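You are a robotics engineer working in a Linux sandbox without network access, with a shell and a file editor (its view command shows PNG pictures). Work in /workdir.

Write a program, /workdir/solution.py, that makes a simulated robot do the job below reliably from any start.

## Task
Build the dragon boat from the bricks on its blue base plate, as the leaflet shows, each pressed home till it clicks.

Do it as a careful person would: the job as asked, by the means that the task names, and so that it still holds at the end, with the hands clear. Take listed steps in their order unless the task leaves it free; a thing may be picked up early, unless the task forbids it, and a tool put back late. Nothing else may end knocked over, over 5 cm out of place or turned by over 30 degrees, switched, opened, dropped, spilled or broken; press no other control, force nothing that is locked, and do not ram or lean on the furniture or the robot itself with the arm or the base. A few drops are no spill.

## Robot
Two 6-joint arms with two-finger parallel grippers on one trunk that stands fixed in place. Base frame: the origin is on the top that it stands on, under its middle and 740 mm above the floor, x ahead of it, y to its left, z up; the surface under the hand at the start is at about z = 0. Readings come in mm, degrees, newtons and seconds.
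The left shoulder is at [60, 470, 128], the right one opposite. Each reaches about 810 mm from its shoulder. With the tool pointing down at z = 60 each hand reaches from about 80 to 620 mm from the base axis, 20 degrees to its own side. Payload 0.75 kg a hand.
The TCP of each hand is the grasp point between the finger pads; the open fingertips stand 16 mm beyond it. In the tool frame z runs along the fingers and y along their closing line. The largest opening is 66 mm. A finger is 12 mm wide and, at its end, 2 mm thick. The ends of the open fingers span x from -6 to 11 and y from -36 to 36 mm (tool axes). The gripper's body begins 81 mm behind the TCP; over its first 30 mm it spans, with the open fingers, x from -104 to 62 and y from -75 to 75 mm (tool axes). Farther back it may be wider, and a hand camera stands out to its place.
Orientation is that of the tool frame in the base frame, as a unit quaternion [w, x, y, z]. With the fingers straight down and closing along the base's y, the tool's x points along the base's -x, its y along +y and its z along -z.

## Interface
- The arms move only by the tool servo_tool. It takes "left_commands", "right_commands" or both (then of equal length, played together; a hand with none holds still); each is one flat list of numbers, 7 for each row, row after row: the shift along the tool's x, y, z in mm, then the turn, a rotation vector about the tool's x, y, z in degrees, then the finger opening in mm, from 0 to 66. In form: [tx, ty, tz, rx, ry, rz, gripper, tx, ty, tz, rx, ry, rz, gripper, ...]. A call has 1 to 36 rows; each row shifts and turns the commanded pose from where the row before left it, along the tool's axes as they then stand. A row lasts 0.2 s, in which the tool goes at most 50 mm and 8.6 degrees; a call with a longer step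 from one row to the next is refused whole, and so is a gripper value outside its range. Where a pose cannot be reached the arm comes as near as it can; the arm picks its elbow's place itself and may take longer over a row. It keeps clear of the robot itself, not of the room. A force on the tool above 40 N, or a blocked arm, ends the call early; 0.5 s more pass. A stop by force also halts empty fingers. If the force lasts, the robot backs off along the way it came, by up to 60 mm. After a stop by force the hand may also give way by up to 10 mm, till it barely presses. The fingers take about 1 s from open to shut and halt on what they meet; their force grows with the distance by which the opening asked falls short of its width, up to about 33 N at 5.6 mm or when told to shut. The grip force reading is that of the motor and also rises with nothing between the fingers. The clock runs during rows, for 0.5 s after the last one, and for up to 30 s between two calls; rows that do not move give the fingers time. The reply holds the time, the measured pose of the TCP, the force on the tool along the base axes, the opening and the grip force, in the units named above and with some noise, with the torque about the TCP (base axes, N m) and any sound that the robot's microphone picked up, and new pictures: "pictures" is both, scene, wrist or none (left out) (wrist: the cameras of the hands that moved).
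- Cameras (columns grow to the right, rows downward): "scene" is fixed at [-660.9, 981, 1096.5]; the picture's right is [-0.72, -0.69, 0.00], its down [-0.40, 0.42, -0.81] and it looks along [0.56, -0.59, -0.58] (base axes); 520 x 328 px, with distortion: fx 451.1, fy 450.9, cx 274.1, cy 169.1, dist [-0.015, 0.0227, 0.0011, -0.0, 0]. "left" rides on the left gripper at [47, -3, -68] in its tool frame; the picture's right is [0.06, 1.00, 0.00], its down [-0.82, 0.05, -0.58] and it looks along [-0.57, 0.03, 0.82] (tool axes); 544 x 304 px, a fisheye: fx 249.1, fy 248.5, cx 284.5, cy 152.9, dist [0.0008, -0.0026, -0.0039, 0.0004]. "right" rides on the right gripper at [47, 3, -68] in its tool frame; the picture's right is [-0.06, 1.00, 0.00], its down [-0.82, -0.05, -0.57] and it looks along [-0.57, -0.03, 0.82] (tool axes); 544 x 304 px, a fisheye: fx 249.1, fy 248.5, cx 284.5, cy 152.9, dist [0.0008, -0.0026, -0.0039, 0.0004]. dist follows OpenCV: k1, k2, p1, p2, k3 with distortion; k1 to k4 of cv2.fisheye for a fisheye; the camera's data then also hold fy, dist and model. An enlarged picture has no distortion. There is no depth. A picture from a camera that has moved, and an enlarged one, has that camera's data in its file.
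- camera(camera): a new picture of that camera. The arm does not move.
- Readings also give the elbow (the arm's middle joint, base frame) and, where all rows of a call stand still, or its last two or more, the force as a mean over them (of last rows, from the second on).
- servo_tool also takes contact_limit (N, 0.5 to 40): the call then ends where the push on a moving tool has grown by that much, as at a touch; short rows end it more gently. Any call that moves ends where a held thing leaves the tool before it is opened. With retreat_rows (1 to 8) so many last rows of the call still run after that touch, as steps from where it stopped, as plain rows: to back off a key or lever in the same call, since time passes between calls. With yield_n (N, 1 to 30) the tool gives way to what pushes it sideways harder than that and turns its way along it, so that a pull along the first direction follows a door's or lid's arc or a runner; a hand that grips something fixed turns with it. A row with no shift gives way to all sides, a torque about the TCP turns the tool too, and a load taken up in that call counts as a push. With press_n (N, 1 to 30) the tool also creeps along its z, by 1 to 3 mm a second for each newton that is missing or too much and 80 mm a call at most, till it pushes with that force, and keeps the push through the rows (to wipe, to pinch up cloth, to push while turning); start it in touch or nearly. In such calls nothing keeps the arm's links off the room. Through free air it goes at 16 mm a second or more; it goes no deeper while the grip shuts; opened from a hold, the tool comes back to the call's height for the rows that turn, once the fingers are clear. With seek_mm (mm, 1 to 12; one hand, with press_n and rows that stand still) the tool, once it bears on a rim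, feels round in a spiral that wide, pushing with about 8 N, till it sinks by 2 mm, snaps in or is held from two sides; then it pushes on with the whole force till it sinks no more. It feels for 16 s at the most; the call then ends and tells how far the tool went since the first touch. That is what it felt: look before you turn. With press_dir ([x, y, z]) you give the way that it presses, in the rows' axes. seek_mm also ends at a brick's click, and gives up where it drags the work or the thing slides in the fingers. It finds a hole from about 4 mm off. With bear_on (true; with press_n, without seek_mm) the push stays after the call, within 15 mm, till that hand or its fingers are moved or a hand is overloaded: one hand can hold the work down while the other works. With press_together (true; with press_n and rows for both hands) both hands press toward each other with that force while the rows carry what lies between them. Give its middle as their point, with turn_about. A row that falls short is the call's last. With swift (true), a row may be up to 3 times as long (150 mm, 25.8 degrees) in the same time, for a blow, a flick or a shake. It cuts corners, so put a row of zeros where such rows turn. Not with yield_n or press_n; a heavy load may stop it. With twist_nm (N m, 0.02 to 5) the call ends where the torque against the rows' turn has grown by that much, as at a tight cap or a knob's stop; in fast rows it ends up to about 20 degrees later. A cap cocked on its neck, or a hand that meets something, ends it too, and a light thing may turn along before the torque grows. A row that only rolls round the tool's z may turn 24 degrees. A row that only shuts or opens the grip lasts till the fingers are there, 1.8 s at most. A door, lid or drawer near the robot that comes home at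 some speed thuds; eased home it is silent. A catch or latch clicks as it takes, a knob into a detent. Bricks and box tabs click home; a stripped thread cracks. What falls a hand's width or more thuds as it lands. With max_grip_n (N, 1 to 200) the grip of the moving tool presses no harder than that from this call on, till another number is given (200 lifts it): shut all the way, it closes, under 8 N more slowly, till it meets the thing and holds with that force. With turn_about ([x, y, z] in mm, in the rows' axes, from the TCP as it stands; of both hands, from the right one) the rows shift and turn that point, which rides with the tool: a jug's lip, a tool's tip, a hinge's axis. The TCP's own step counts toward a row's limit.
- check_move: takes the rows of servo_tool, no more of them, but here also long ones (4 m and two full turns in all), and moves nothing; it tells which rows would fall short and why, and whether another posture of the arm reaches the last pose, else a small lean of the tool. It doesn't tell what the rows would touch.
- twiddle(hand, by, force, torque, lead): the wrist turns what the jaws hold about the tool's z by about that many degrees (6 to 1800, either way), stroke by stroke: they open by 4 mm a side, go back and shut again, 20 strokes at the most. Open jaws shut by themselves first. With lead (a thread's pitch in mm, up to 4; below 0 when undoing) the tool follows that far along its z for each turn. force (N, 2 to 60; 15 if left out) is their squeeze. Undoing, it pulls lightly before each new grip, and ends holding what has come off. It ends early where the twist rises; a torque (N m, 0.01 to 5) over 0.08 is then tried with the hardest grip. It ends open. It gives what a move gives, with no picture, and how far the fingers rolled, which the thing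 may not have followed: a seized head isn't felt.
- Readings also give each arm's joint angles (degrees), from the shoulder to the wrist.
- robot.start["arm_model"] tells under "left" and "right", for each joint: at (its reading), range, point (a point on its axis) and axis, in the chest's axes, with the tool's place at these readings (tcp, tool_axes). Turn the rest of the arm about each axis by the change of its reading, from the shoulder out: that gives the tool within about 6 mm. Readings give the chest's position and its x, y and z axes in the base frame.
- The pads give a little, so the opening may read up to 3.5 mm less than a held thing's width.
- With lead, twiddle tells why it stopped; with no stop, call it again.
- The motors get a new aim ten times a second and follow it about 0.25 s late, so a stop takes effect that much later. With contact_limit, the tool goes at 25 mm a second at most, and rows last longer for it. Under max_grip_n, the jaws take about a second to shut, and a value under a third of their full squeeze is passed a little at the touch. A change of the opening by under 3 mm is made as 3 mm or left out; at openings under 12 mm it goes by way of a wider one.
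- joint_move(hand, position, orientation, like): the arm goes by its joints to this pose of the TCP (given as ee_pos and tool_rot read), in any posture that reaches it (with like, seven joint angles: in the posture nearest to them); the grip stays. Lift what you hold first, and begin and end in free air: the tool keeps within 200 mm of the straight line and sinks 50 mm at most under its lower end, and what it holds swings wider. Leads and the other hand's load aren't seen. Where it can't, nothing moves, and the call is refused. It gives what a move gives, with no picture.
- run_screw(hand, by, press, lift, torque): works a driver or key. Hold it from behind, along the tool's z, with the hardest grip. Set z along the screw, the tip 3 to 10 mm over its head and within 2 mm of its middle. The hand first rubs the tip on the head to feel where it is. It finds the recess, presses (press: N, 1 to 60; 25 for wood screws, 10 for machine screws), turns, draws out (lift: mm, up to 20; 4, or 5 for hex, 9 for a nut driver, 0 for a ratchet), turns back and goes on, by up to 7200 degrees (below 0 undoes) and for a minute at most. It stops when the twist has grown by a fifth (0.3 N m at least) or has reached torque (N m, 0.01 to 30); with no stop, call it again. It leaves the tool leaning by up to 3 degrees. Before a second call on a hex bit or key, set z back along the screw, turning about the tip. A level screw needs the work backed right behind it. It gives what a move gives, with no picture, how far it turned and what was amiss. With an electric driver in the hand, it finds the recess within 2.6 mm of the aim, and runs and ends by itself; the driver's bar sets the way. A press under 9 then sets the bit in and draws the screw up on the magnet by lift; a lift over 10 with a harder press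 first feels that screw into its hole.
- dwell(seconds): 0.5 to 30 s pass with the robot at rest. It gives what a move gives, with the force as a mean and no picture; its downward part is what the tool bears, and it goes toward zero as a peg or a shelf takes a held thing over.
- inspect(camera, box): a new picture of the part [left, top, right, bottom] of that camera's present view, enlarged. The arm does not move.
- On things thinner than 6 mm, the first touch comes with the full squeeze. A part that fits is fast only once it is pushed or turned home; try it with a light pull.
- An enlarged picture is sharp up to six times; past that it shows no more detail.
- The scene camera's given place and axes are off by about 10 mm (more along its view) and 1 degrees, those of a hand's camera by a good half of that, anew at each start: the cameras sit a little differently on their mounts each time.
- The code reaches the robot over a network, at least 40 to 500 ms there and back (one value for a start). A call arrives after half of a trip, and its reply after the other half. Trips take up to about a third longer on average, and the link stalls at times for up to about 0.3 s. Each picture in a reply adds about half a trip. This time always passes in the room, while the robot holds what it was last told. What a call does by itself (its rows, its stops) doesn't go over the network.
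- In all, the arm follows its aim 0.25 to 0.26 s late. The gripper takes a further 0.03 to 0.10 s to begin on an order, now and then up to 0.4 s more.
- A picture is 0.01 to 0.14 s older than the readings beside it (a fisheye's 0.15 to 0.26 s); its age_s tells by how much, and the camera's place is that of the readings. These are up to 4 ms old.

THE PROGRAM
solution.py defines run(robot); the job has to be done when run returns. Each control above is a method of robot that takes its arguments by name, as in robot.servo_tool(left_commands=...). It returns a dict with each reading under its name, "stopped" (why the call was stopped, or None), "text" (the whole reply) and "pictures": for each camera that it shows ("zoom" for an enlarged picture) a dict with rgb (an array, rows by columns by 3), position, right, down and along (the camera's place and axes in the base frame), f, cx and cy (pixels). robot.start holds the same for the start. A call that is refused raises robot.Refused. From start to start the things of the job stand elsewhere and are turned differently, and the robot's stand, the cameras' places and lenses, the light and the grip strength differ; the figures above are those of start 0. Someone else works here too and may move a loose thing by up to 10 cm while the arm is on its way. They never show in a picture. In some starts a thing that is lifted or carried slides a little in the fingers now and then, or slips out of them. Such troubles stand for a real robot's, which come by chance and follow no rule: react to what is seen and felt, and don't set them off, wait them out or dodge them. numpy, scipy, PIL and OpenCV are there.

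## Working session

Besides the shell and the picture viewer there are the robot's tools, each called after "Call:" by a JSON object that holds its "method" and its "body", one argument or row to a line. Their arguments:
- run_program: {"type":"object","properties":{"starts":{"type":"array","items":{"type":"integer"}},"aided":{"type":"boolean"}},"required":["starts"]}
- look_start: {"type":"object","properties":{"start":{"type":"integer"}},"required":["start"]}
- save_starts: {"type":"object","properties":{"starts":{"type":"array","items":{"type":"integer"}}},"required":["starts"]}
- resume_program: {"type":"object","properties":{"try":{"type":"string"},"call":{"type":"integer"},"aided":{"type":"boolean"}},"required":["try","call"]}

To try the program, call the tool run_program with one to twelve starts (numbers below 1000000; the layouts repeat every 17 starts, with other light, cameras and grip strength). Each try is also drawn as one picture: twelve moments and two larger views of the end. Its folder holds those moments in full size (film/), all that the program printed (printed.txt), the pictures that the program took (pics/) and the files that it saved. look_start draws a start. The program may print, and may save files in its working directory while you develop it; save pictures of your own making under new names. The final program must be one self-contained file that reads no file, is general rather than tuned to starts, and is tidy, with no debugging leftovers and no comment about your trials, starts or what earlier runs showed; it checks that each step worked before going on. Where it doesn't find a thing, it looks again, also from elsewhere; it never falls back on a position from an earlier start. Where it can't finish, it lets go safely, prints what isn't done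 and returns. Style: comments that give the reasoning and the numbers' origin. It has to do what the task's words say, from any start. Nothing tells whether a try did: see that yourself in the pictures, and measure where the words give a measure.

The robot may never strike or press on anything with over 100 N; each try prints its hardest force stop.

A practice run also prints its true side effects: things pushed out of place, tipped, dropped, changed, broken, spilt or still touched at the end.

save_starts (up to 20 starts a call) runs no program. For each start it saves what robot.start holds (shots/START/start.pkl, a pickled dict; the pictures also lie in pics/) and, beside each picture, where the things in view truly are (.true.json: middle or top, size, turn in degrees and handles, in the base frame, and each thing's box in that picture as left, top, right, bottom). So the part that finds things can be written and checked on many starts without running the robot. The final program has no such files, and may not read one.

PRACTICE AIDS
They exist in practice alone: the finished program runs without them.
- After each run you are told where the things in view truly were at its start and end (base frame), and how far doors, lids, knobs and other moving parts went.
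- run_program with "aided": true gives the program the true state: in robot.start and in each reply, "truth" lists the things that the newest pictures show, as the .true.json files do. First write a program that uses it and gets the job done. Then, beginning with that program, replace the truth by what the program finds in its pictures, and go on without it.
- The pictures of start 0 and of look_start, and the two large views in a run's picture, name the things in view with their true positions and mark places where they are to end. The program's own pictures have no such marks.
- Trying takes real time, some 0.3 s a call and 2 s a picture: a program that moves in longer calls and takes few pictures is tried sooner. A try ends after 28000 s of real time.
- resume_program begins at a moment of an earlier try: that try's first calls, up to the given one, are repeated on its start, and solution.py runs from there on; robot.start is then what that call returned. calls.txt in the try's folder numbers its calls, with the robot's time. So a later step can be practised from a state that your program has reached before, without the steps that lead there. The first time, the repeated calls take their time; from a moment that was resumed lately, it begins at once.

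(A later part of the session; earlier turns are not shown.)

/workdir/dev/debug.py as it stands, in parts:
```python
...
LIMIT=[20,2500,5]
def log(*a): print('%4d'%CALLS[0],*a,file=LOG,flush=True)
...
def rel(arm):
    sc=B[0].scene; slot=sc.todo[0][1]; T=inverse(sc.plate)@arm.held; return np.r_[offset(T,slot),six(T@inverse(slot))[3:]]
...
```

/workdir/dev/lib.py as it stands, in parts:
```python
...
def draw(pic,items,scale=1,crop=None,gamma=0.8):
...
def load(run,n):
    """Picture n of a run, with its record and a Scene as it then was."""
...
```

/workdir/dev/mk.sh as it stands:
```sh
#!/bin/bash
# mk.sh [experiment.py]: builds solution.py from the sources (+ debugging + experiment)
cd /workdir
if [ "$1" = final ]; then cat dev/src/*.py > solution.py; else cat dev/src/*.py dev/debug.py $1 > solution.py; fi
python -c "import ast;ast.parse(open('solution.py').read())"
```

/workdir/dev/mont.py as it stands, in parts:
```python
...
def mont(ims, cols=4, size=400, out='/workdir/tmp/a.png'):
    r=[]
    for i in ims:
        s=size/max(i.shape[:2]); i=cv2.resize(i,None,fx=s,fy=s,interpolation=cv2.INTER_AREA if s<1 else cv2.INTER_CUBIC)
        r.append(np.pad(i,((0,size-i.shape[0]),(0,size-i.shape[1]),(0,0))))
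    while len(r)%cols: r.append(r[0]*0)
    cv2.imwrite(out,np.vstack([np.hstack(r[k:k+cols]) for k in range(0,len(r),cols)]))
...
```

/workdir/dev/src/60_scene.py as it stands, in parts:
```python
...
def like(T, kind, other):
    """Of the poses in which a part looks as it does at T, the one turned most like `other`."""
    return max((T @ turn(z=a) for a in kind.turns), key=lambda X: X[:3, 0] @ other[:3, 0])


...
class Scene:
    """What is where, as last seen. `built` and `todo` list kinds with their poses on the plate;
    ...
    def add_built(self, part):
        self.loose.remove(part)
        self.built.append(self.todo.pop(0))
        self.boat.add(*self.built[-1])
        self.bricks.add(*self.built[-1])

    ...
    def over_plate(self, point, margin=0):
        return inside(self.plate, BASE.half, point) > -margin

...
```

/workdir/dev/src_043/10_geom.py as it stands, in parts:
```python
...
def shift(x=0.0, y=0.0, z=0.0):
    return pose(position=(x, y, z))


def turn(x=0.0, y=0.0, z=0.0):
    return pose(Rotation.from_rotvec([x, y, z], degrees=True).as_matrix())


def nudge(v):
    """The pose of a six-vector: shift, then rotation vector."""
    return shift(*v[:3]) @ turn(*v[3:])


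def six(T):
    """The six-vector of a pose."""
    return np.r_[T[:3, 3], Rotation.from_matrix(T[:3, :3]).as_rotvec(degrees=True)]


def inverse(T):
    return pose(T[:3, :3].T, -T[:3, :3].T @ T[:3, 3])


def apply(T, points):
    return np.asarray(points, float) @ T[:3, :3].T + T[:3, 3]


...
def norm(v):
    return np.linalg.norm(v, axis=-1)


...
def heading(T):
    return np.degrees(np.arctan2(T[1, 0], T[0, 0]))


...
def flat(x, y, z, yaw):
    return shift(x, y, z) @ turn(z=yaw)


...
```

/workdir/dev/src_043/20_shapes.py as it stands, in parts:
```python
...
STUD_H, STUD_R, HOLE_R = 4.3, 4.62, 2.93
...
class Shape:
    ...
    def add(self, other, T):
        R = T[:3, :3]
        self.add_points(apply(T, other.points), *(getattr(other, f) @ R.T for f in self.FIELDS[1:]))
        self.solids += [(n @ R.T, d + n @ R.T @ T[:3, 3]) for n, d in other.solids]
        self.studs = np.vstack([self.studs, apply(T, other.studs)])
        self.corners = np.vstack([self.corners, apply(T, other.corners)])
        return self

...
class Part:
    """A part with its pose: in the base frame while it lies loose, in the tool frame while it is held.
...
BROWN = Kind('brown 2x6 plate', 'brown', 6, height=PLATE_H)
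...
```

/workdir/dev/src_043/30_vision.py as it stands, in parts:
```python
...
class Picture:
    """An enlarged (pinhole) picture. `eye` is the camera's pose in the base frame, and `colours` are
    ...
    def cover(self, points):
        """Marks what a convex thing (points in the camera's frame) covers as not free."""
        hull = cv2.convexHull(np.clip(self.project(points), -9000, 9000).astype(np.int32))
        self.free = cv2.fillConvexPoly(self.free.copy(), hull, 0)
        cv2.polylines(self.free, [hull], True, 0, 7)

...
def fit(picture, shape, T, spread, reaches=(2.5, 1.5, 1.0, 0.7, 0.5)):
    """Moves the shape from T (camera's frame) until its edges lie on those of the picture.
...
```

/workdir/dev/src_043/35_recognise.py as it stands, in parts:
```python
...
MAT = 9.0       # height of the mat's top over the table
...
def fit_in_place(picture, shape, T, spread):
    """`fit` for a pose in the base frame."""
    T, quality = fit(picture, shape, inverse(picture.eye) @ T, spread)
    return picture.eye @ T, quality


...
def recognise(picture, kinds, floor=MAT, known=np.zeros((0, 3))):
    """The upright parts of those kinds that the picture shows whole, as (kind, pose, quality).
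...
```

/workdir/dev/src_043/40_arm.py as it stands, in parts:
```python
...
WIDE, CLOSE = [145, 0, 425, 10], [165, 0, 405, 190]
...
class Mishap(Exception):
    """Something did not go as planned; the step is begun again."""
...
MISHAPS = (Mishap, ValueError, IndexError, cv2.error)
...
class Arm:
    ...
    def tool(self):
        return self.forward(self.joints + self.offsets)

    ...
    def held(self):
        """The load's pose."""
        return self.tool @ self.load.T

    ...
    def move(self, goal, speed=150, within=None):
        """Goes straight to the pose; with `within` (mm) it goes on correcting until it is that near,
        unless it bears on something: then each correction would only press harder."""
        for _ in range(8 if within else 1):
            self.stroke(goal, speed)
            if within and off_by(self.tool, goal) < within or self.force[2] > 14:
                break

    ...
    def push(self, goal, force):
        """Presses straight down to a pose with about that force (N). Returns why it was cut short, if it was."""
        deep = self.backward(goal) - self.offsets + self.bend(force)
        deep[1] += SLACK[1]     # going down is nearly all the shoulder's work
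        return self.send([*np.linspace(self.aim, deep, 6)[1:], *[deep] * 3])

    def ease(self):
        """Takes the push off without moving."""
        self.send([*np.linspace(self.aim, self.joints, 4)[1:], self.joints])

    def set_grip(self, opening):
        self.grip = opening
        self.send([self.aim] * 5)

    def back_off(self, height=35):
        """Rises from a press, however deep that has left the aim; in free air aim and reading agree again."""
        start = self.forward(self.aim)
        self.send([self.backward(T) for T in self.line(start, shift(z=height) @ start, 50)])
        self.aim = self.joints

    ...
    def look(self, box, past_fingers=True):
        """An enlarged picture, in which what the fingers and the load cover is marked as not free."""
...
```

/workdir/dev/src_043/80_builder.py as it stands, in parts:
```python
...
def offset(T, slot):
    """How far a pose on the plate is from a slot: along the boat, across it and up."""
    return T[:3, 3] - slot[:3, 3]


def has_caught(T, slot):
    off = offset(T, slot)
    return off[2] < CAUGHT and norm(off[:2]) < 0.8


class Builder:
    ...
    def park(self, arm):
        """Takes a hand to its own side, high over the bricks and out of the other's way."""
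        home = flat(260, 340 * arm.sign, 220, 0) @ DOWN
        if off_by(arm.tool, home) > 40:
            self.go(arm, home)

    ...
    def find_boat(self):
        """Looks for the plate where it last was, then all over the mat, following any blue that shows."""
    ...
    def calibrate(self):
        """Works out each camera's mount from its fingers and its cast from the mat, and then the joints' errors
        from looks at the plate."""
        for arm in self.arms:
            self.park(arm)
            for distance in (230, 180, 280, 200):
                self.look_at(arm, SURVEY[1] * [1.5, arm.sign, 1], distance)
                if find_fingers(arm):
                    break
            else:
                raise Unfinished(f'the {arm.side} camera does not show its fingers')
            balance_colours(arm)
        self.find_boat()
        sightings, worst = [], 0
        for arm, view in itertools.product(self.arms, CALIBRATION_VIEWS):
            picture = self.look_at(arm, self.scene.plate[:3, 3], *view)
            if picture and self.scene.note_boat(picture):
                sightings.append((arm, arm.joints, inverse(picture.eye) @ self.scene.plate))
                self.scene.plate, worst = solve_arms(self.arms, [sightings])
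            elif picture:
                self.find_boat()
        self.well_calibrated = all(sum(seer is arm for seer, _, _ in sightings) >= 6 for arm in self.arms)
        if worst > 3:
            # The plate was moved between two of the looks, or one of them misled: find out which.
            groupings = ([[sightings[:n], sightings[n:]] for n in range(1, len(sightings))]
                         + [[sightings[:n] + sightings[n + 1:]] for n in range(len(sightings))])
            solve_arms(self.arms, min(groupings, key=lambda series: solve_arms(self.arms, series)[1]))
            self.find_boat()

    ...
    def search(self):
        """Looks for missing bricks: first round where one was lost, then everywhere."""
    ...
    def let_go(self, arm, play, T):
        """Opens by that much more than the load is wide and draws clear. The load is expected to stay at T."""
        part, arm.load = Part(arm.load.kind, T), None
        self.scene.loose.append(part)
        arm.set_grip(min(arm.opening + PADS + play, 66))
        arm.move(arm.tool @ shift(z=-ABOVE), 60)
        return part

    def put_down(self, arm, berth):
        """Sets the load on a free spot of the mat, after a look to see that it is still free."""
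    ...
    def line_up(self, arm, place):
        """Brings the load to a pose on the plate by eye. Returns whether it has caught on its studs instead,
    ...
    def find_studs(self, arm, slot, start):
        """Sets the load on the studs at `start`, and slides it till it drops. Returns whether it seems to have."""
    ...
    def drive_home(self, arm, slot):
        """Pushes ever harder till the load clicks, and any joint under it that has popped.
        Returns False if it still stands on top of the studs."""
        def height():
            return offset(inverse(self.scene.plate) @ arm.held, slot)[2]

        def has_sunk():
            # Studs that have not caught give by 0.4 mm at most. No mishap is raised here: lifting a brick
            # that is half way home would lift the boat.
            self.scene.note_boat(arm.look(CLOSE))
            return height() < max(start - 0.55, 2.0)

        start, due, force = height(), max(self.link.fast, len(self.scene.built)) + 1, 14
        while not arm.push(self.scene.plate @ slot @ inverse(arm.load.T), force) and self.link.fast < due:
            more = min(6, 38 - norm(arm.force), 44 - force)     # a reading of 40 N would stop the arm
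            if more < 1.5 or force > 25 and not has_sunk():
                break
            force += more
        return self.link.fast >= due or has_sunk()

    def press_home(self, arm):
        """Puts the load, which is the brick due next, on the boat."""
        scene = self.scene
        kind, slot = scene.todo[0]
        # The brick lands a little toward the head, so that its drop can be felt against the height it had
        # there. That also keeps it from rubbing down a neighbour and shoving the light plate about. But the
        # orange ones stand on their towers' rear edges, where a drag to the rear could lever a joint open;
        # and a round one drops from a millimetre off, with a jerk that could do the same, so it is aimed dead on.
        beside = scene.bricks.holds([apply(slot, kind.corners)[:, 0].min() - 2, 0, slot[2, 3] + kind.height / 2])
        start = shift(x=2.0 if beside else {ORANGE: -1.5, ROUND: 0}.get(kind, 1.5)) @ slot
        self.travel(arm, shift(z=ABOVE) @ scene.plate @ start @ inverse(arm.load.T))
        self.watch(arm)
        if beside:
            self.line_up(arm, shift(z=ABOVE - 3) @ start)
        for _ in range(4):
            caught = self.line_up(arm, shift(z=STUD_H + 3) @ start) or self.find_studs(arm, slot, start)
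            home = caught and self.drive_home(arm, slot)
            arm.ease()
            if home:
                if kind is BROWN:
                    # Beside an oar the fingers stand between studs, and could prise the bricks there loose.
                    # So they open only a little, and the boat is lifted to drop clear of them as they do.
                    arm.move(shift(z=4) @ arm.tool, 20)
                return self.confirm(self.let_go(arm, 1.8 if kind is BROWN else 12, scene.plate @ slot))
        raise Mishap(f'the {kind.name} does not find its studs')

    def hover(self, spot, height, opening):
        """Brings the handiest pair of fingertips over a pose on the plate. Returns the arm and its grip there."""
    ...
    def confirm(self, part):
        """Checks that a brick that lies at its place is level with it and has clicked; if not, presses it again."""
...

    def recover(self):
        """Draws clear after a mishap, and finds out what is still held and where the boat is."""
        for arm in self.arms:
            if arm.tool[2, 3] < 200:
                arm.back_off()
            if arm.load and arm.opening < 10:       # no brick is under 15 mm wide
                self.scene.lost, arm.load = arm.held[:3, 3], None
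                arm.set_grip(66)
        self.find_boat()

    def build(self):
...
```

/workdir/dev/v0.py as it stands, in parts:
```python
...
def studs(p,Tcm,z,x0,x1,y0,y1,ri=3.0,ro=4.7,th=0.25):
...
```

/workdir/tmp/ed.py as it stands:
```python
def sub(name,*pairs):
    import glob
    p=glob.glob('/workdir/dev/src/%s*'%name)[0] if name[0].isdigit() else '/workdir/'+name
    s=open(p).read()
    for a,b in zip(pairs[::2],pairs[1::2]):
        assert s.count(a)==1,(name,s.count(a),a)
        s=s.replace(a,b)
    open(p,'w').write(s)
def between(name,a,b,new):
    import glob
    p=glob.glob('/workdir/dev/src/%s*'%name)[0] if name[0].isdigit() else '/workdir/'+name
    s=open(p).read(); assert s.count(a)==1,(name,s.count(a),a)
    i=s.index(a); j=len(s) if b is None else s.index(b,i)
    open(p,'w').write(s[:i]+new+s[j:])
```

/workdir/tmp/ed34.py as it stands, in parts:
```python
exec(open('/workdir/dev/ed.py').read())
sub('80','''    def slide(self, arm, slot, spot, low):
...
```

View /workdir/tmp/a.png

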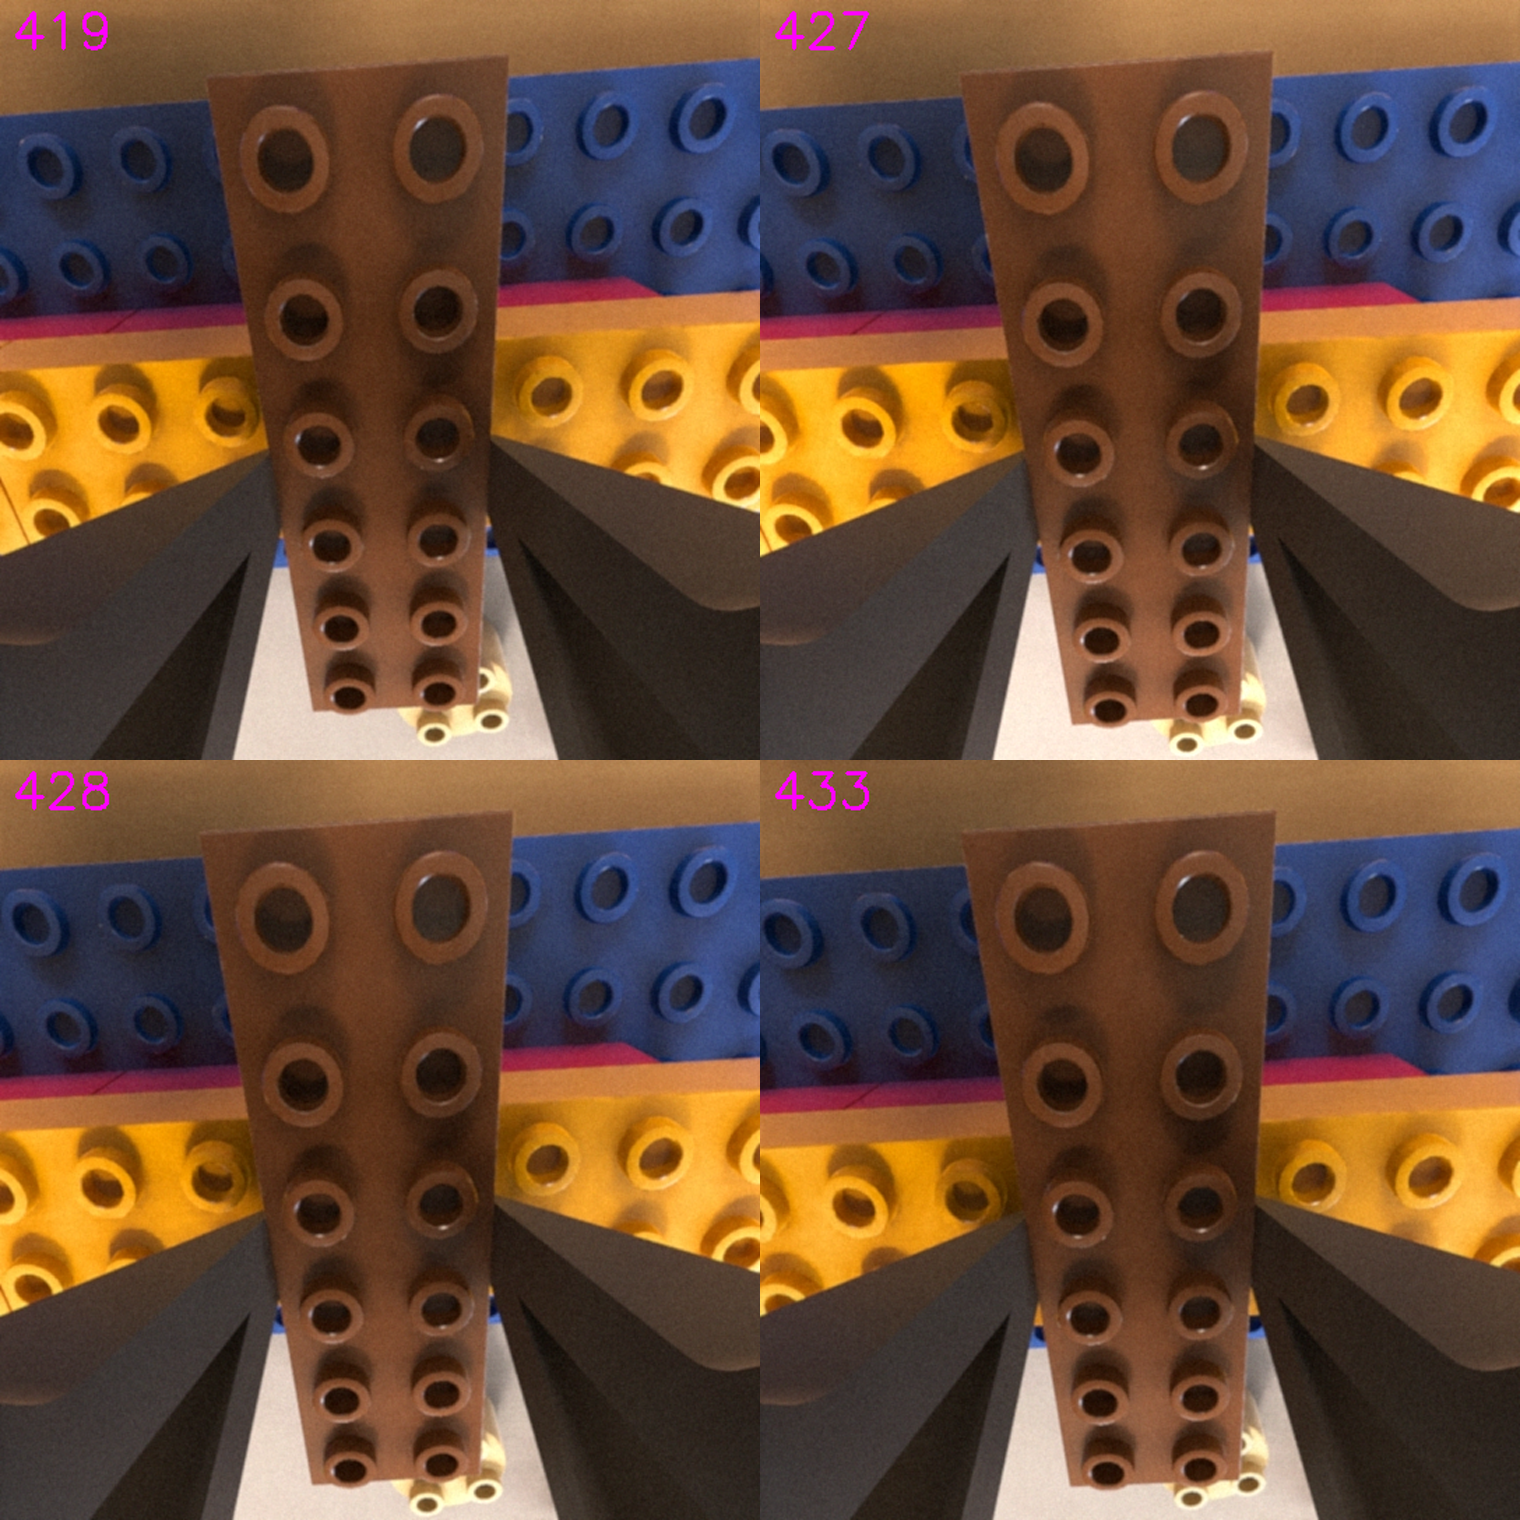

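```bash
cd /workdir && cat > tmp/x1.py <<'E'
import sys; sys.path.insert(0,'/workdir/dev')
from lib import *
def pic(n):
    f='/workdir/runs/044_start419705/pics/%03d_zoom'%n
    j=json.load(open(f+'.json')); j['rgb']=cv2.imread(f+'.png')[...,::-1].copy(); return Picture(j,1/np.array([275,255,235]))
sc=Scene()
for _ in range(6):
    p=Part(sc.todo[0][0],np.eye(4)); sc.loose.append(p); sc.add_built(p)
slot=sc.todo[0][1]
rng=np.random.default_rng(0)
p=pic(414)
O=max(recognise(p,[BROWN],MAT+75),key=lambda e:e[2])[1]; print(six(O))
O=like(O,BROWN,turn(z=0))
best=[]
p.cover(apply(inverse(p.eye)@O,BROWN.extremes))
for _ in range(200):
    T=O@inverse(shift(z=30)@slot)@nudge(rng.normal(size=6)*[3,3,3,1,1,1])
    for _ in range(2): T,q=fit_in_place(p,sc.boat,T,(8,8,8,4,4,4))
    best.append((q,T))
q,P=max(best,key=lambda e:e[0]); print(q,six(P))
O=inverse(p.eye)@O
ims=[]
for n in (414,417,419,427,428,433):
    p=pic(n)
    c=[fit(p,BROWN,O@nudge(rng.normal(size=6)*[1,.3,1,.3,2,.3]),(4,4,4,4,4,4)) for _ in range(20)]
    O,qo=max(c,key=lambda e:e[1])
    p.cover(apply(O,BROWN.extremes)); 
    cv2.fillConvexPoly(p.free,np.int32([[0,380],[200,315],[170,544],[0,544]]),0); cv2.fillConvexPoly(p.free,np.int32([[544,360],[345,305],[400,544],[544,544]]),0)
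    c=[]
    for _ in range(30):
        X=P@nudge(rng.normal(size=6)*[1.5,1.5,2,1,1,1])
        for _ in range(2): X,q=fit_in_place(p,sc.boat,X,(5,5,5,3,3,3))
        c.append((q,X))
    q,P=max(c,key=lambda e:e[0])
    T=inverse(P)@p.eye@O
    print(n,'%.2f %.2f'%(q,qo),offset(T,slot),six(T@inverse(slot))[3:],'plate',six(P),'O',six(O))
    ims.append(draw(p,[(sc.boat,inverse(p.eye)@P),(BROWN,O)],1))
mont(ims,3,520)
E
python tmp/x1.py
```

```text
[200.48  31.65  88.4    0.64   0.94 175.66]
0.7904617284870427 [194.97   0.22  11.68  -1.3    0.78 -94.36]
414 0.90 0.92 [ 0.76  1.36 32.04] [ 0.92 -0.24  0.02] plate [194.96   0.22  11.68  -1.32   0.78 -94.36] O [   0.4   -16.95   96.69 -110.59 -104.12  -32.93]
417 0.91 0.91 [ 2.22 -0.03  7.81] [ 0.07 -0.36 -0.12] plate [195.47   0.57  12.    -1.25   0.74 -94.4 ] O [   0.43  -16.94   96.57 -110.47 -104.03  -33.  ]
419 0.91 0.92 [1.51 0.98 4.07] [ 0.07  0.19 -0.17] plate [195.45   0.98  12.02  -1.3    0.74 -94.38] O [   0.41  -16.94   96.58 -110.53 -104.05  -33.03]
427 0.91 0.92 [0.28 1.09 4.01] [ 0.08 -1.18  0.45] plate [195.14   1.13  11.82  -1.31   0.73 -94.35] O [   0.31  -15.38   94.17 -111.63 -104.19  -34.26]
428 0.90 0.92 [0.29 1.01 4.12] [-0.08 -1.19  0.44] plate [195.15   1.13  11.86  -1.31   0.71 -94.35] O [   0.32  -15.37   94.01 -111.55 -104.12  -34.4 ]
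433 0.89 0.90 [ 0.1  -0.01  0.35] [ 0.2  -0.02  0.06] plate [195.86   0.39  17.96  -0.18   1.55 -94.61] O [   0.41  -14.99   93.68 -110.7  -104.61  -32.66]
```

```bash
cd /workdir && cp -r dev/src dev/src_044 && python - <<'E'
import glob,re,numpy as np
z=[]
for f in glob.glob('runs/04[2-5]_*/log.txt')+glob.glob('runs/032_*/log.txt'):
    for l in open(f):
        m=re.search(r'rel \[(.*?)\].*q (\S+) (\S+) plate \[(.*?)\]',l)
        if m: z.append([float(m.group(4).split()[2]),float(m.group(3)),float(m.group(1).split()[2])])
z=np.array(z); print(len(z),np.percentile(z[:,0],[0,.1,1,50,99,99.9,100])); print(np.percentile(z[z[:,2]<5,1],[0,.1,1,5,50]))
E
python - <<'E'
exec(open('/workdir/dev/ed.py').read())
sub('80', '''        """Pushes ever harder till the load clicks, and any joint under it that has popped.
        Returns False if it still stands on top of the studs."""
''','''        """Pushes ever harder till the load clicks, and any joint under it that has popped; then eases off.
        Returns False if it still stands on top of the studs."""
''',
'''max(self.link.fast, len(self.scene.built)) + 1, 14''','''max(self.fast, len(self.scene.built)) + 1, 14''',
'''            force += more
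        return self.link.fast >= due or has_sunk()
''','''            force += more
        arm.ease()      # it may yet slip onto the studs as the push comes off
        return self.link.fast >= due or has_sunk()

    def release(self, arm):
        """Lets go of a load that is on its studs. Returns it."""
        kind, slot = self.scene.todo[0]
        if kind is BROWN:
            # Beside an oar the fingers stand between studs, and could prise the bricks there loose.
            # So they open only a little, and the boat is lifted to drop clear of them as they do.
            arm.move(shift(z=4) @ arm.tool, 20)
        return self.let_go(arm, 1.8 if kind is BROWN else 12, self.scene.plate @ slot)
''',
'''            caught = self.line_up(arm, shift(z=STUD_H + 3) @ start) or self.find_studs(arm, slot, start)
            home = caught and self.drive_home(arm, slot)
            arm.ease()
            if home:
                if kind is BROWN:
                    # Beside an oar the fingers stand between studs, and could prise the bricks there loose.
                    # So they open only a little, and the boat is lifted to drop clear of them as they do.
                    arm.move(shift(z=4) @ arm.tool, 20)
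                return self.confirm(self.let_go(arm, 1.8 if kind is BROWN else 12, scene.plate @ slot))
        raise Mishap(f'the {kind.name} does not find its studs')
''','''            if not (self.line_up(arm, shift(z=STUD_H + 3) @ start) or self.find_studs(arm, slot, start)):
                arm.ease()
            elif self.drive_home(arm, slot):
                return self.confirm(self.release(arm))
        raise Mishap(f'the {kind.name} does not find its studs')

    def leave_if_stuck(self, arm):
        """Pushes a load home and lets it go if it has caught on its studs, so that the hand does not carry
        the boat off by it. A boat that has already come up with it is first set down again."""
        scene = self.scene
        if not arm.load or arm.load.kind is not scene.todo[0][0] or not scene.over_plate(arm.held[:3, 3]):
            return
        picture, slot = arm.look(CLOSE), scene.todo[0][1]
        plate, quality = max((fit_in_place(picture, scene.boat, arm.held @ shift(z=-gap) @ inverse(slot), (3,) * 6)
                              for gap in (0, 3)), key=lambda entry: entry[1])
        lifted = plate[2, 3] > MAT + 4      # pictures tell the plate's height to 2 mm
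        if quality > 0.7 and not arm.load.doubts and (lifted or has_caught(inverse(plate) @ arm.held, slot)):
            scene.plate = flat(*plate[:2, 3], MAT, heading(plate)) if lifted else plate
            if lifted:
                arm.move(scene.plate @ inverse(plate) @ arm.tool, 40)
            if self.drive_home(arm, slot) or lifted:
                self.release(arm)
''',
'''    def recover(self):
        """Draws clear after a mishap, and finds out what is still held and where the boat is."""
        for arm in self.arms:
            if arm.tool[2, 3] < 200:
                arm.back_off()
            if arm.load and arm.opening < 10:       # no brick is under 15 mm wide
                self.scene.lost, arm.load = arm.held[:3, 3], None
                arm.set_grip(66)
        self.find_boat()
''','''    def draw_clear(self, arm):
        """Takes a hand up from where a mishap left it, and finds out whether it still has its load."""
        if arm.tool[2, 3] < 200:
            self.leave_if_stuck(arm)
            arm.back_off()
        if arm.load and arm.opening < 10:       # no brick is under 15 mm wide
            self.scene.lost, arm.load = arm.held[:3, 3], None
            arm.set_grip(66)
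        self.leave_if_stuck(arm)

    def recover(self):
        """Draws clear after a mishap, and finds out where the boat is."""
        for arm in self.arms:
            self.draw_clear(arm)
        self.find_boat()
''',
'''        for arm in self.arms:
            try:
                if arm.load:
                    self.put_down(arm, self.scene.plate)
                self.park(arm)
            except (*MISHAPS, Unfinished) as reason:
                print(f'The {arm.side} hand stays where it is: {reason}.')
''','''        for arm in self.arms:
            for attempt in range(3):
                try:
                    if attempt or arm.load:
                        self.draw_clear(arm)
                    if arm.load:
                        self.put_down(arm, self.scene.plate)
                    self.park(arm)
                    break
                except (*MISHAPS, Unfinished) as reason:
                    print(f'The {arm.side} hand is not clear: {reason}.')
''')
E
cat dev/ed.py; ls dev/exp; cat dev/exp/drop.py; sed -n 1,248p dev/src/70_plan.py
```

```text
2138 [ 8.      8.1137  8.3     9.4    10.3    10.7    10.8   ]
[0.65    0.66336 0.7468  0.82    0.93   ]
def sub(name,*pairs):
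    import glob
    p=glob.glob('/workdir/dev/src/%s*'%name)[0] if name[0].isdigit() else '/workdir/'+name
    s=open(p).read()
    for a,b in zip(pairs[::2],pairs[1::2]):
        assert s.count(a)==1,(name,s.count(a),a)
        s=s.replace(a,b)
    open(p,'w').write(s)
def between(name,a,b,new):
    import glob
    p=glob.glob('/workdir/dev/src/%s*'%name)[0] if name[0].isdigit() else '/workdir/'+name
    s=open(p).read(); assert s.count(a)==1,(name,s.count(a),a)
    i=s.index(a); j=len(s) if b is None else s.index(b,i)
    open(p,'w').write(s[:i]+new+s[j:])
cal.py
common.py
drift.py
drop.py
full.py
geo.py
lim.py
mount.py
press1.py
press2.py
rest.py
settle.py
stairs.py
survey.py
LIMIT[:]=[21,3300,16]
RNG=[None]; DONE=set(); P=[0.13,0.02]
_press=Builder.press_home
def press(s,arm):
    n=len(s.scene.built); rng=RNG[0]=RNG[0] or np.random.default_rng(int(s.link.robot.start['pictures']['scene']['rgb'].sum()))
    new=n not in DONE; DONE.add(n)
    if new and rng.random()<P[0]:
        kind,slot=s.scene.todo[0]; goal=shift(z=ABOVE)@s.scene.plate@slot@inverse(arm.load.T); share=rng.choice([0,0.4,0.7,0.85,1])
        T=arm.line(arm.tool,goal,5); T=T[int(share*(len(T)-1))]; T[2,3]=max(T[2,3],goal[2,3] if share else 0)+15
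        T=T@turn(y=rng.uniform(-25,25))
        if arm.reaches(T): s.travel(arm,T)
        log('DROP',kind.name,share,arm.held[:3,3])
        arm.set_grip(66); arm.set_grip(0); raise Mishap('dropped on purpose')
    _press(s,arm)
Builder.press_home=press
_step=Builder.step; MOVED=set()
def step(s):
    sc=s.scene; n=len(sc.built)
    if RNG[0] and n not in MOVED and not any(a.load for a in s.arms):
        MOVED.add(n)
        if RNG[0].random()<P[1]:
            for _ in range(200):
                T=shift(*RNG[0].uniform(-70,70,2))@sc.plate@turn(z=RNG[0].uniform(-30,30))
                if lies_well(sc,T,-5) and not in_the_way(sc,T) and off_by(T,sc.plate)>40 and choose_boat_grip(sc,s.arms,T):
                    old=sc.plate; log('SHOVE',six(T)); s.carry_boat(T); sc.plate=old; break
    _step(s)
Builder.step=step


# ---------------------------------------------------------------- planning
NEAR = 70       # a brick this near to another may be in the fingers' way
ABOVE = 30      # height from which a brick is lined up: its underside clears a neighbour's studs (23.6)


def grip_at(point, yaw=0, tilt=0):
    """The tool's pose in a part's frame: the fingertips at that point, leaning about their closing line."""
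    return flat(*point, yaw) @ DOWN @ turn(y=tilt) @ shift(*-TIP)


def tilt_of(G):
    """How far a tool leans about its closing line; positive with the camera's side up."""
    return np.degrees(np.arctan2(G[2, 0], -G[2, 2]))


def grip_point(kind):
    """Where the fingertips hold a brick: over the middle of what will bear it, and above the studs beside
    its place. Only the thin oars have to be taken a little lower than those studs' tops."""
    return np.array([-PITCH / 2 if kind.columns == 3 else 0, 0, 3.7 if kind is BROWN else 7])


def width_in(kind, grip):
    """A part's size along the closing line."""
    return np.ptp(kind.extremes @ grip[:3, 1])


def quarters(T):
    """How many quarter turns a part is from standing upright."""
    return round(lean(T) / 90)


def fit_to_press(kind, grip):
    """Whether a brick so held can be pressed home: upright, across its rows and near the right point."""
    off = np.abs(apply(grip, TIP) - grip_point(kind))
    return lean(grip) > 172 and abs(grip[1, 1]) > 0.97 and off[0] < 6 and off[2] < (2 if kind is BROWN else 5)


def can_work(arm, G):
    """Whether the arm reaches a tool pose and the way in to it."""
    return arm.reaches(G) and arm.reaches(G @ shift(z=-45))


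def can_press(arm, kind, grip, place):
    """With its elbow bent by less than 55 degrees an arm wobbles up and down too much to feel for studs."""
    return (fit_to_press(kind, grip) and can_work(arm, place @ grip)
            and arm.backward(place @ grip)[2] - arm.offsets[2] > 55)


def serves(arm, kind, place):
    """Whether an arm could press a brick home at that place, given the right grip."""
    return any(can_press(arm, kind, grip_at(grip_point(kind), yaw), place) for yaw in (0, 180))


def opening_for(scene, G, width, part=None):
    """The widest opening, 3 to 8 mm a side, that leaves the hand clear of other things, and the room left."""
    # A loose brick may be brushed, but a touch on the boat can lever a joint open.
    spare = 0 if part and scene.over_plate(part.middle) else 6
    for opening in np.minimum(width + np.array([16, 12, 9, 6]), 66):
        room = scene.room([G @ shift(z=-back) for back in (0, 15, 30)], hand_points(opening), part, spare).min()
        if room > 2.5:
            break
    # A brick may be seen up to 5 mm too low, and the hand that follows it is then no lower in truth.
    points = apply(G, hand_points(opening))
    return opening, min(room, (points[:, 2] - scene.ground(points)).min() + 5)


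def letting_go(kind, grip):
    """How to set a part so held on a level surface, so that it ends as near upright as the hand's bulk allows.

    Returns its pose as the fingers open and once it has settled, with the fingertips over the origin,
    and how far its middle sinks in between.
    """
    tilts = tilt_of(grip) + np.arange(0, 360, 2)
    ups = np.array([np.sin(np.radians(tilts)), 0 * tilts, -np.cos(np.radians(tilts))])    # in the tool frame
    body, hand = shift(*-TIP) @ inverse(grip), hand_points(width_in(kind, grip) + 8) - TIP
    floors = (apply(body, kind.extremes) @ ups).min(0)
    heights = apply(body, [0, 0, 0.6 * kind.height]) @ ups - floors     # being hollow, it is top-heavy

    def resting(end):
        """It rolls downhill, and on over any ridge within 12 degrees, such as its studs' rims."""
        while (lower := min((end, *range(end - 6, end + 7)), key=lambda n: heights[n % len(tilts)])) != end:
            end = lower
        return end % len(tilts)

    options = []
    # The hand has to stay above the surface even if it leans 3 degrees (0.05) more than meant.
    for start in np.flatnonzero((hand @ ups + 0.05 * hand[:, 2:] > np.minimum(floors, -1)).all(0)):
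        end = resting(start)
        chancy = not resting(start - 3) == end == resting(start + 3)      # near a tipping point
        options.append((chancy, round(abs(wrap(2 * end)) / 90), heights[start] - heights[end], start, end))
    _, _, fall, *ends = min(options)
    return *(shift(z=-floors[n]) @ DOWN @ turn(y=tilts[n]) @ body for n in ends), fall


class Hold:
    """A way for an arm to take a part. `T` is the part's pose, turned as the grip has it."""

    def __init__(self, arm, part, T, grip):
        self.arm, self.part, self.T, self.grip = arm, part, T, grip

    def detours(self, place):
        """How often the brick must at least be put down again before it can be pressed home at that place:
        once for a better grip, twice if this arm cannot press there. Righting it does not count."""
        kind = self.part.kind
        if quarters(self.T):
            return int(quarters(letting_go(kind, self.grip)[1]) >= quarters(self.T))
        return 0 if can_press(self.arm, kind, self.grip, place) else 1 if serves(self.arm, kind, place) else 2


def grips(kind, T):
    """Yields ways to grip a part that lies at T, in its own frame.

    An upright one is taken from above; a leaning hand reaches farther, and a crosswise one or one near its end
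    may fit where the other does not. A toppled one is taken along a level line across it, about which the
    hand can then turn it: the hand may lean by 50 degrees toward its camera and by 38 toward its housing.
    """
    toppled, end = quarters(T) > 0, kind.half[0] - PITCH
    yaws = np.arange(0, 360, 90) + (toppled and kind.form == 'round') * np.degrees(np.arctan2(T[2, 1], T[2, 0]))
    for yaw, along in [(yaw, 0) for yaw in yaws] + [(0, end), (180, end)] * (kind.columns > 3):
        point = grip_point(kind) + [along, 0, 0]
        if toppled:
            point[2] = kind.height / 2
        if yaw % 180:
            # Crosswise, a pad would slip off a sloping face: such a brick is taken by its low end.
            point = [0, 0, SLOPE_LIP / 2 - 0.5 if kind.form == 'slope' else point[2]]
        square = T @ grip_at(point, yaw)
        if lean(T) < 15:
            yield from (grip_at(point, yaw, tilt) for tilt in (0, 15, -15, 30, -30))
        elif abs(square[2, 1]) < 0.7:
            yield from (grip_at(point, yaw, tilt - tilt_of(square)) for tilt in (0, 20, 30, 38, -25, -40, -50))


def holds(arms, part):
    """Yields the ways to take a brick that are within reach."""
    for T in (part.T @ turn(z=angle) for angle in part.kind.turns):
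        for grip in grips(part.kind, T):
            if width_in(part.kind, grip) < (64 if quarters(T) else 56):
                yield from (Hold(arm, part, T, grip) for arm in arms if can_work(arm, T @ grip))


def choose_hold(scene, arms, parts, berth):
    """The best way to take one of the parts, given where the plate is to lie; None if there is none."""
    options = []
    for hold in (hold for part in parts for hold in holds(arms, part)):
        arm, kind, G = hold.arm, hold.part.kind, hold.T @ hold.grip
        room, place = opening_for(scene, G, width_in(kind, hold.grip), hold.part)[1], berth @ scene.slot_for(kind)
        detours = hold.detours(place)
        # In rising order of weight: little wrist roll and lean, the brick and its place near the arm, a grip
        # at its middle, room for the fingers, two full walls, and as few detours as may be; for a toppled one
        # a short fall, and ending nearer upright.
        cost = (abs(arm.backward(G)[5]) / 50 + (180 - lean(G)) / 5 + norm(G[:3, 3] - arm.shoulder) / 100
                + 10 * max(0, 2.5 - room) + 20 * (kind.form == 'slope') * abs(hold.grip[0, 1])
                + (0, 110, 130)[detours] + norm(apply(hold.grip, TIP)[:2]) / 4)
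        if quarters(hold.T):
            release, settled, fall = letting_go(kind, hold.grip)
            cost += (180 - lean(release @ hold.grip)) / 3 + 6 * min(fall, 15) + 100 * quarters(settled)
        elif not detours:
            cost += norm(place[:3, 3] - arm.shoulder) / 10
        if room > -3:
            options.append((cost, hold))
    return min(options, key=lambda option: option[0])[1] if options else None


def lies_well(scene, plate, margin):
    """Whether the plate lies level with the mat under the boat's whole keel and that far round it."""
    keel = apply(plate, [[x, 0, 0] for x in (-6 * PITCH, 6 * PITCH)])
    return lean(plate) < 2.5 and inside(scene.mat, MAT_HALF, keel).min() > margin


def in_the_way(scene, plate):
    """The loose bricks that are within 6 mm of the plate's outline, were it to lie there."""
    return [part for part in scene.loose
            if inside(plate, BASE.half, apply(part.T, part.kind.outline[::3])).max() > -6]


def choose_berth(scene, arms):
    """Where the plate is to lie: where it is, if no press can tip it there and all its places are in reach.
    Else near there, square between the arms, with few bricks to be cleared."""
    # The keel is a pitch wide to either side, and a plate that is still bare will creep by some 12 mm.
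    if lies_well(scene, scene.plate, PITCH + 12 * (not scene.built)) and all(
            any(serves(arm, kind, scene.plate @ slot) for arm in arms) for kind, slot in scene.todo):
        return scene.plate
    options = []
    for x, y, yaw in itertools.product(range(180, 290, 5), range(-120, 121, 10), range(-115, -64, 5)):
        T = flat(x, y, MAT, yaw)
        if lies_well(scene, T, PITCH + 20):
            options.append((norm(T[:2, 3] - scene.plate[:2, 3]) + 2 * abs(y) + 1.5 * abs(yaw + 90), T))
    options.sort(key=lambda option: option[0])
    _, berth = min(options[:600], key=lambda option: option[0] + 60 * len(in_the_way(scene, option[1])))
    return like(berth, BASE, scene.plate)


def choose_boat_grip(scene, arms, berth):
    """An arm, a grip on the plate and the opening that passes round it: by four rows of its middle studs
    while it is bare, later by a brick near its middle."""
    ways = [(slot @ grip_at(grip_point(kind), yaw), 42) for kind, slot in scene.built for yaw in (0, 180)
            if kind is not BROWN] or [(grip_at((0, 0, PLATE_H + 0.8), yaw), 61) for yaw in range(0, 360, 90)]
    options = []
    for arm, (grip, opening) in itertools.product(arms, ways):
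        ends = ((scene.plate @ grip, None if scene.built else scene.boat), (berth @ grip, scene.boat))
        if all(can_work(arm, G) and scene.room([G], hand_points(opening), skip)[0] > 2 for G, skip in ends):
            cost = abs(arm.backward(berth @ grip)[5]) + norm(scene.plate[:3, 3] - arm.shoulder) + 5 * norm(grip[:2, 3])
            options.append((cost, arm, grip, opening))
    return min(options, key=lambda option: option[0])[1:] if options else None


def free_spots(scene, arm, near, berth):
    """Yields the load's poses, as it is let go and once it has settled, at free spots on the mat that the arm
    can reach; those nearest to a point first."""
    kind, grip = arm.load.kind, inverse(arm.load.T)
    release, settled, _ = letting_go(kind, grip)
    x, y = np.mgrid[-MAT_HALF[0]:MAT_HALF[0]:10, -MAT_HALF[1]:MAT_HALF[1]:10]
    points = apply(scene.mat, np.c_[x.ravel(), y.ravel(), 0 * x.ravel()])
    points = points[scene.room([shift(*point) for point in points], [[0, 0, 3]]) > kind.half.min() + 6]
    if kind is not scene.todo[0][0]:
        # It is being cleared out of the way, perhaps that of the fingers to the next brick.
        for part in scene.of_kind(scene.todo[0][0]):
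            points = points[norm(points - part.middle) > NEAR + 10]
    outline, hand = apply(settled, kind.outline[::2]), hand_points(width_in(kind, grip) + 8)
    # One that is let go leaning may tumble on, so it is kept farther from the boat.
    gap = 12 + 30 * (lean(release) > 10)
    for point, yaw in itertools.product(points[np.argsort(norm(points - near))], range(0, 360, 30)):
        T = flat(*point, yaw)
        G = T @ release @ grip
        if (inside(scene.mat, MAT_HALF, apply(T, outline)).min() > 4 and can_work(arm, G)
                and inside(berth, BASE.half, apply(T, outline)).max() < -gap and scene.room([T], outline)[0] > 6
                and scene.room([G, G @ shift(z=-ABOVE)], hand, spare=6).min() > 4):
            yield T @ release, T @ settled


def choose_spot(scene, arms, arm, berth):
    """Where to put down the arm's load: where it can be taken up again with the fewest detours, even if it ends
    8 mm farther from the taking arm than meant. The plate lies, or is to lie, at `berth`."""
    kind = arm.load.kind
    place = berth @ scene.slot_for(kind)
    best, fewest = None, 3
    for spot in itertools.islice(free_spots(scene, arm, (2 * place[:3, 3] + arm.tool[:3, 3]) / 3, berth), 0, 2500, 5):
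        best = best or spot
        for hold in holds(arms, Part(kind, spot[1])):
            G, detours = hold.T @ hold.grip, hold.detours(place)
            if (detours < fewest and can_work(hold.arm, shift(*8 * unit(G[:3, 3] - hold.arm.shoulder)) @ G)
                    and opening_for(scene, G, width_in(kind, hold.grip))[1] > 2.5):
                best, fewest = spot, detours
        if not fewest:
            break
    return best
```

```bash
cd /workdir && python - <<'E'
exec(open('/workdir/dev/ed.py').read())
between('80', "    def leave_if_stuck(self, arm):", "    def hover(", '''    def leave_if_stuck(self, arm):
        """Pushes a load home and lets it go if it has caught on its studs, so that the hand does not carry
        the boat off by it. A boat that has already come up with it is first set down again."""
        scene = self.scene
        if not arm.load or arm.load.kind is not scene.todo[0][0]:
            return
        slot = scene.todo[0][1]
        if norm(offset(inverse(scene.plate) @ arm.held, slot)[:2]) > 10:
            return
        picture = arm.look(CLOSE)
        plate, quality = max((fit_in_place(picture, scene.boat, arm.held @ shift(z=-gap) @ inverse(slot), (3,) * 6)
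                              for gap in (0, 3)), key=lambda entry: entry[1])
        lifted = offset(plate @ slot, slot)[2] > MAT + 4      # pictures tell this height to 2 mm
        if quality > 0.6 and not arm.load.doubts and (lifted or has_caught(inverse(plate) @ arm.held, slot)):
            scene.plate = plate
            if lifted:
                scene.plate = flat(*plate[:2, 3], MAT, heading(plate))
                arm.move(scene.plate @ inverse(plate) @ arm.tool, 40)
            if self.drive_home(arm, slot) or lifted:
                self.release(arm)

''')
E
cat > dev/exp/stuck.py <<'E'
LIMIT[:]=[21,4500,40]
RNG=[None]; DONE=set(); SKIP=[0]
_drive=Builder.drive_home
def drive(s,arm,slot):
    n=len(s.scene.built); rng=RNG[0]=RNG[0] or np.random.default_rng(int(s.link.robot.start['pictures']['scene']['rgb'].sum()))
    new=n not in DONE; DONE.add(n)
    if new and (rng.random()<0.4 or n in (6,19)):
        mode=rng.choice(['rest','lift','high','half','halfhigh','caught']); log('INJECT',n+1,mode)
        if mode.startswith('half'):
            arm.push(s.scene.plate@slot@inverse(arm.load.T),8); arm.ease()
        elif mode!='caught': _drive(s,arm,slot)
        if mode in('lift','half'): arm.move(shift(1.5,0,7)@arm.tool,60,within=1.3)
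        if mode.endswith('high'): SKIP[0]=1
        raise Mishap('on purpose: '+mode)
    return _drive(s,arm,slot)
Builder.drive_home=drive
_leave=Builder.leave_if_stuck
def leave(s,arm):
    if not arm.load: return
    if SKIP[0]: SKIP[0]=0; return
    Q[1]=-1; _leave(s,arm); log('  leave_if_stuck ->','kept' if arm.load else 'released','q %.2f'%Q[1],rel(arm) if arm.load else six(s.scene.plate))
Builder.leave_if_stuck=leave
E
dev/mk.sh dev/exp/stuck.py
```

```text
(no output)
```

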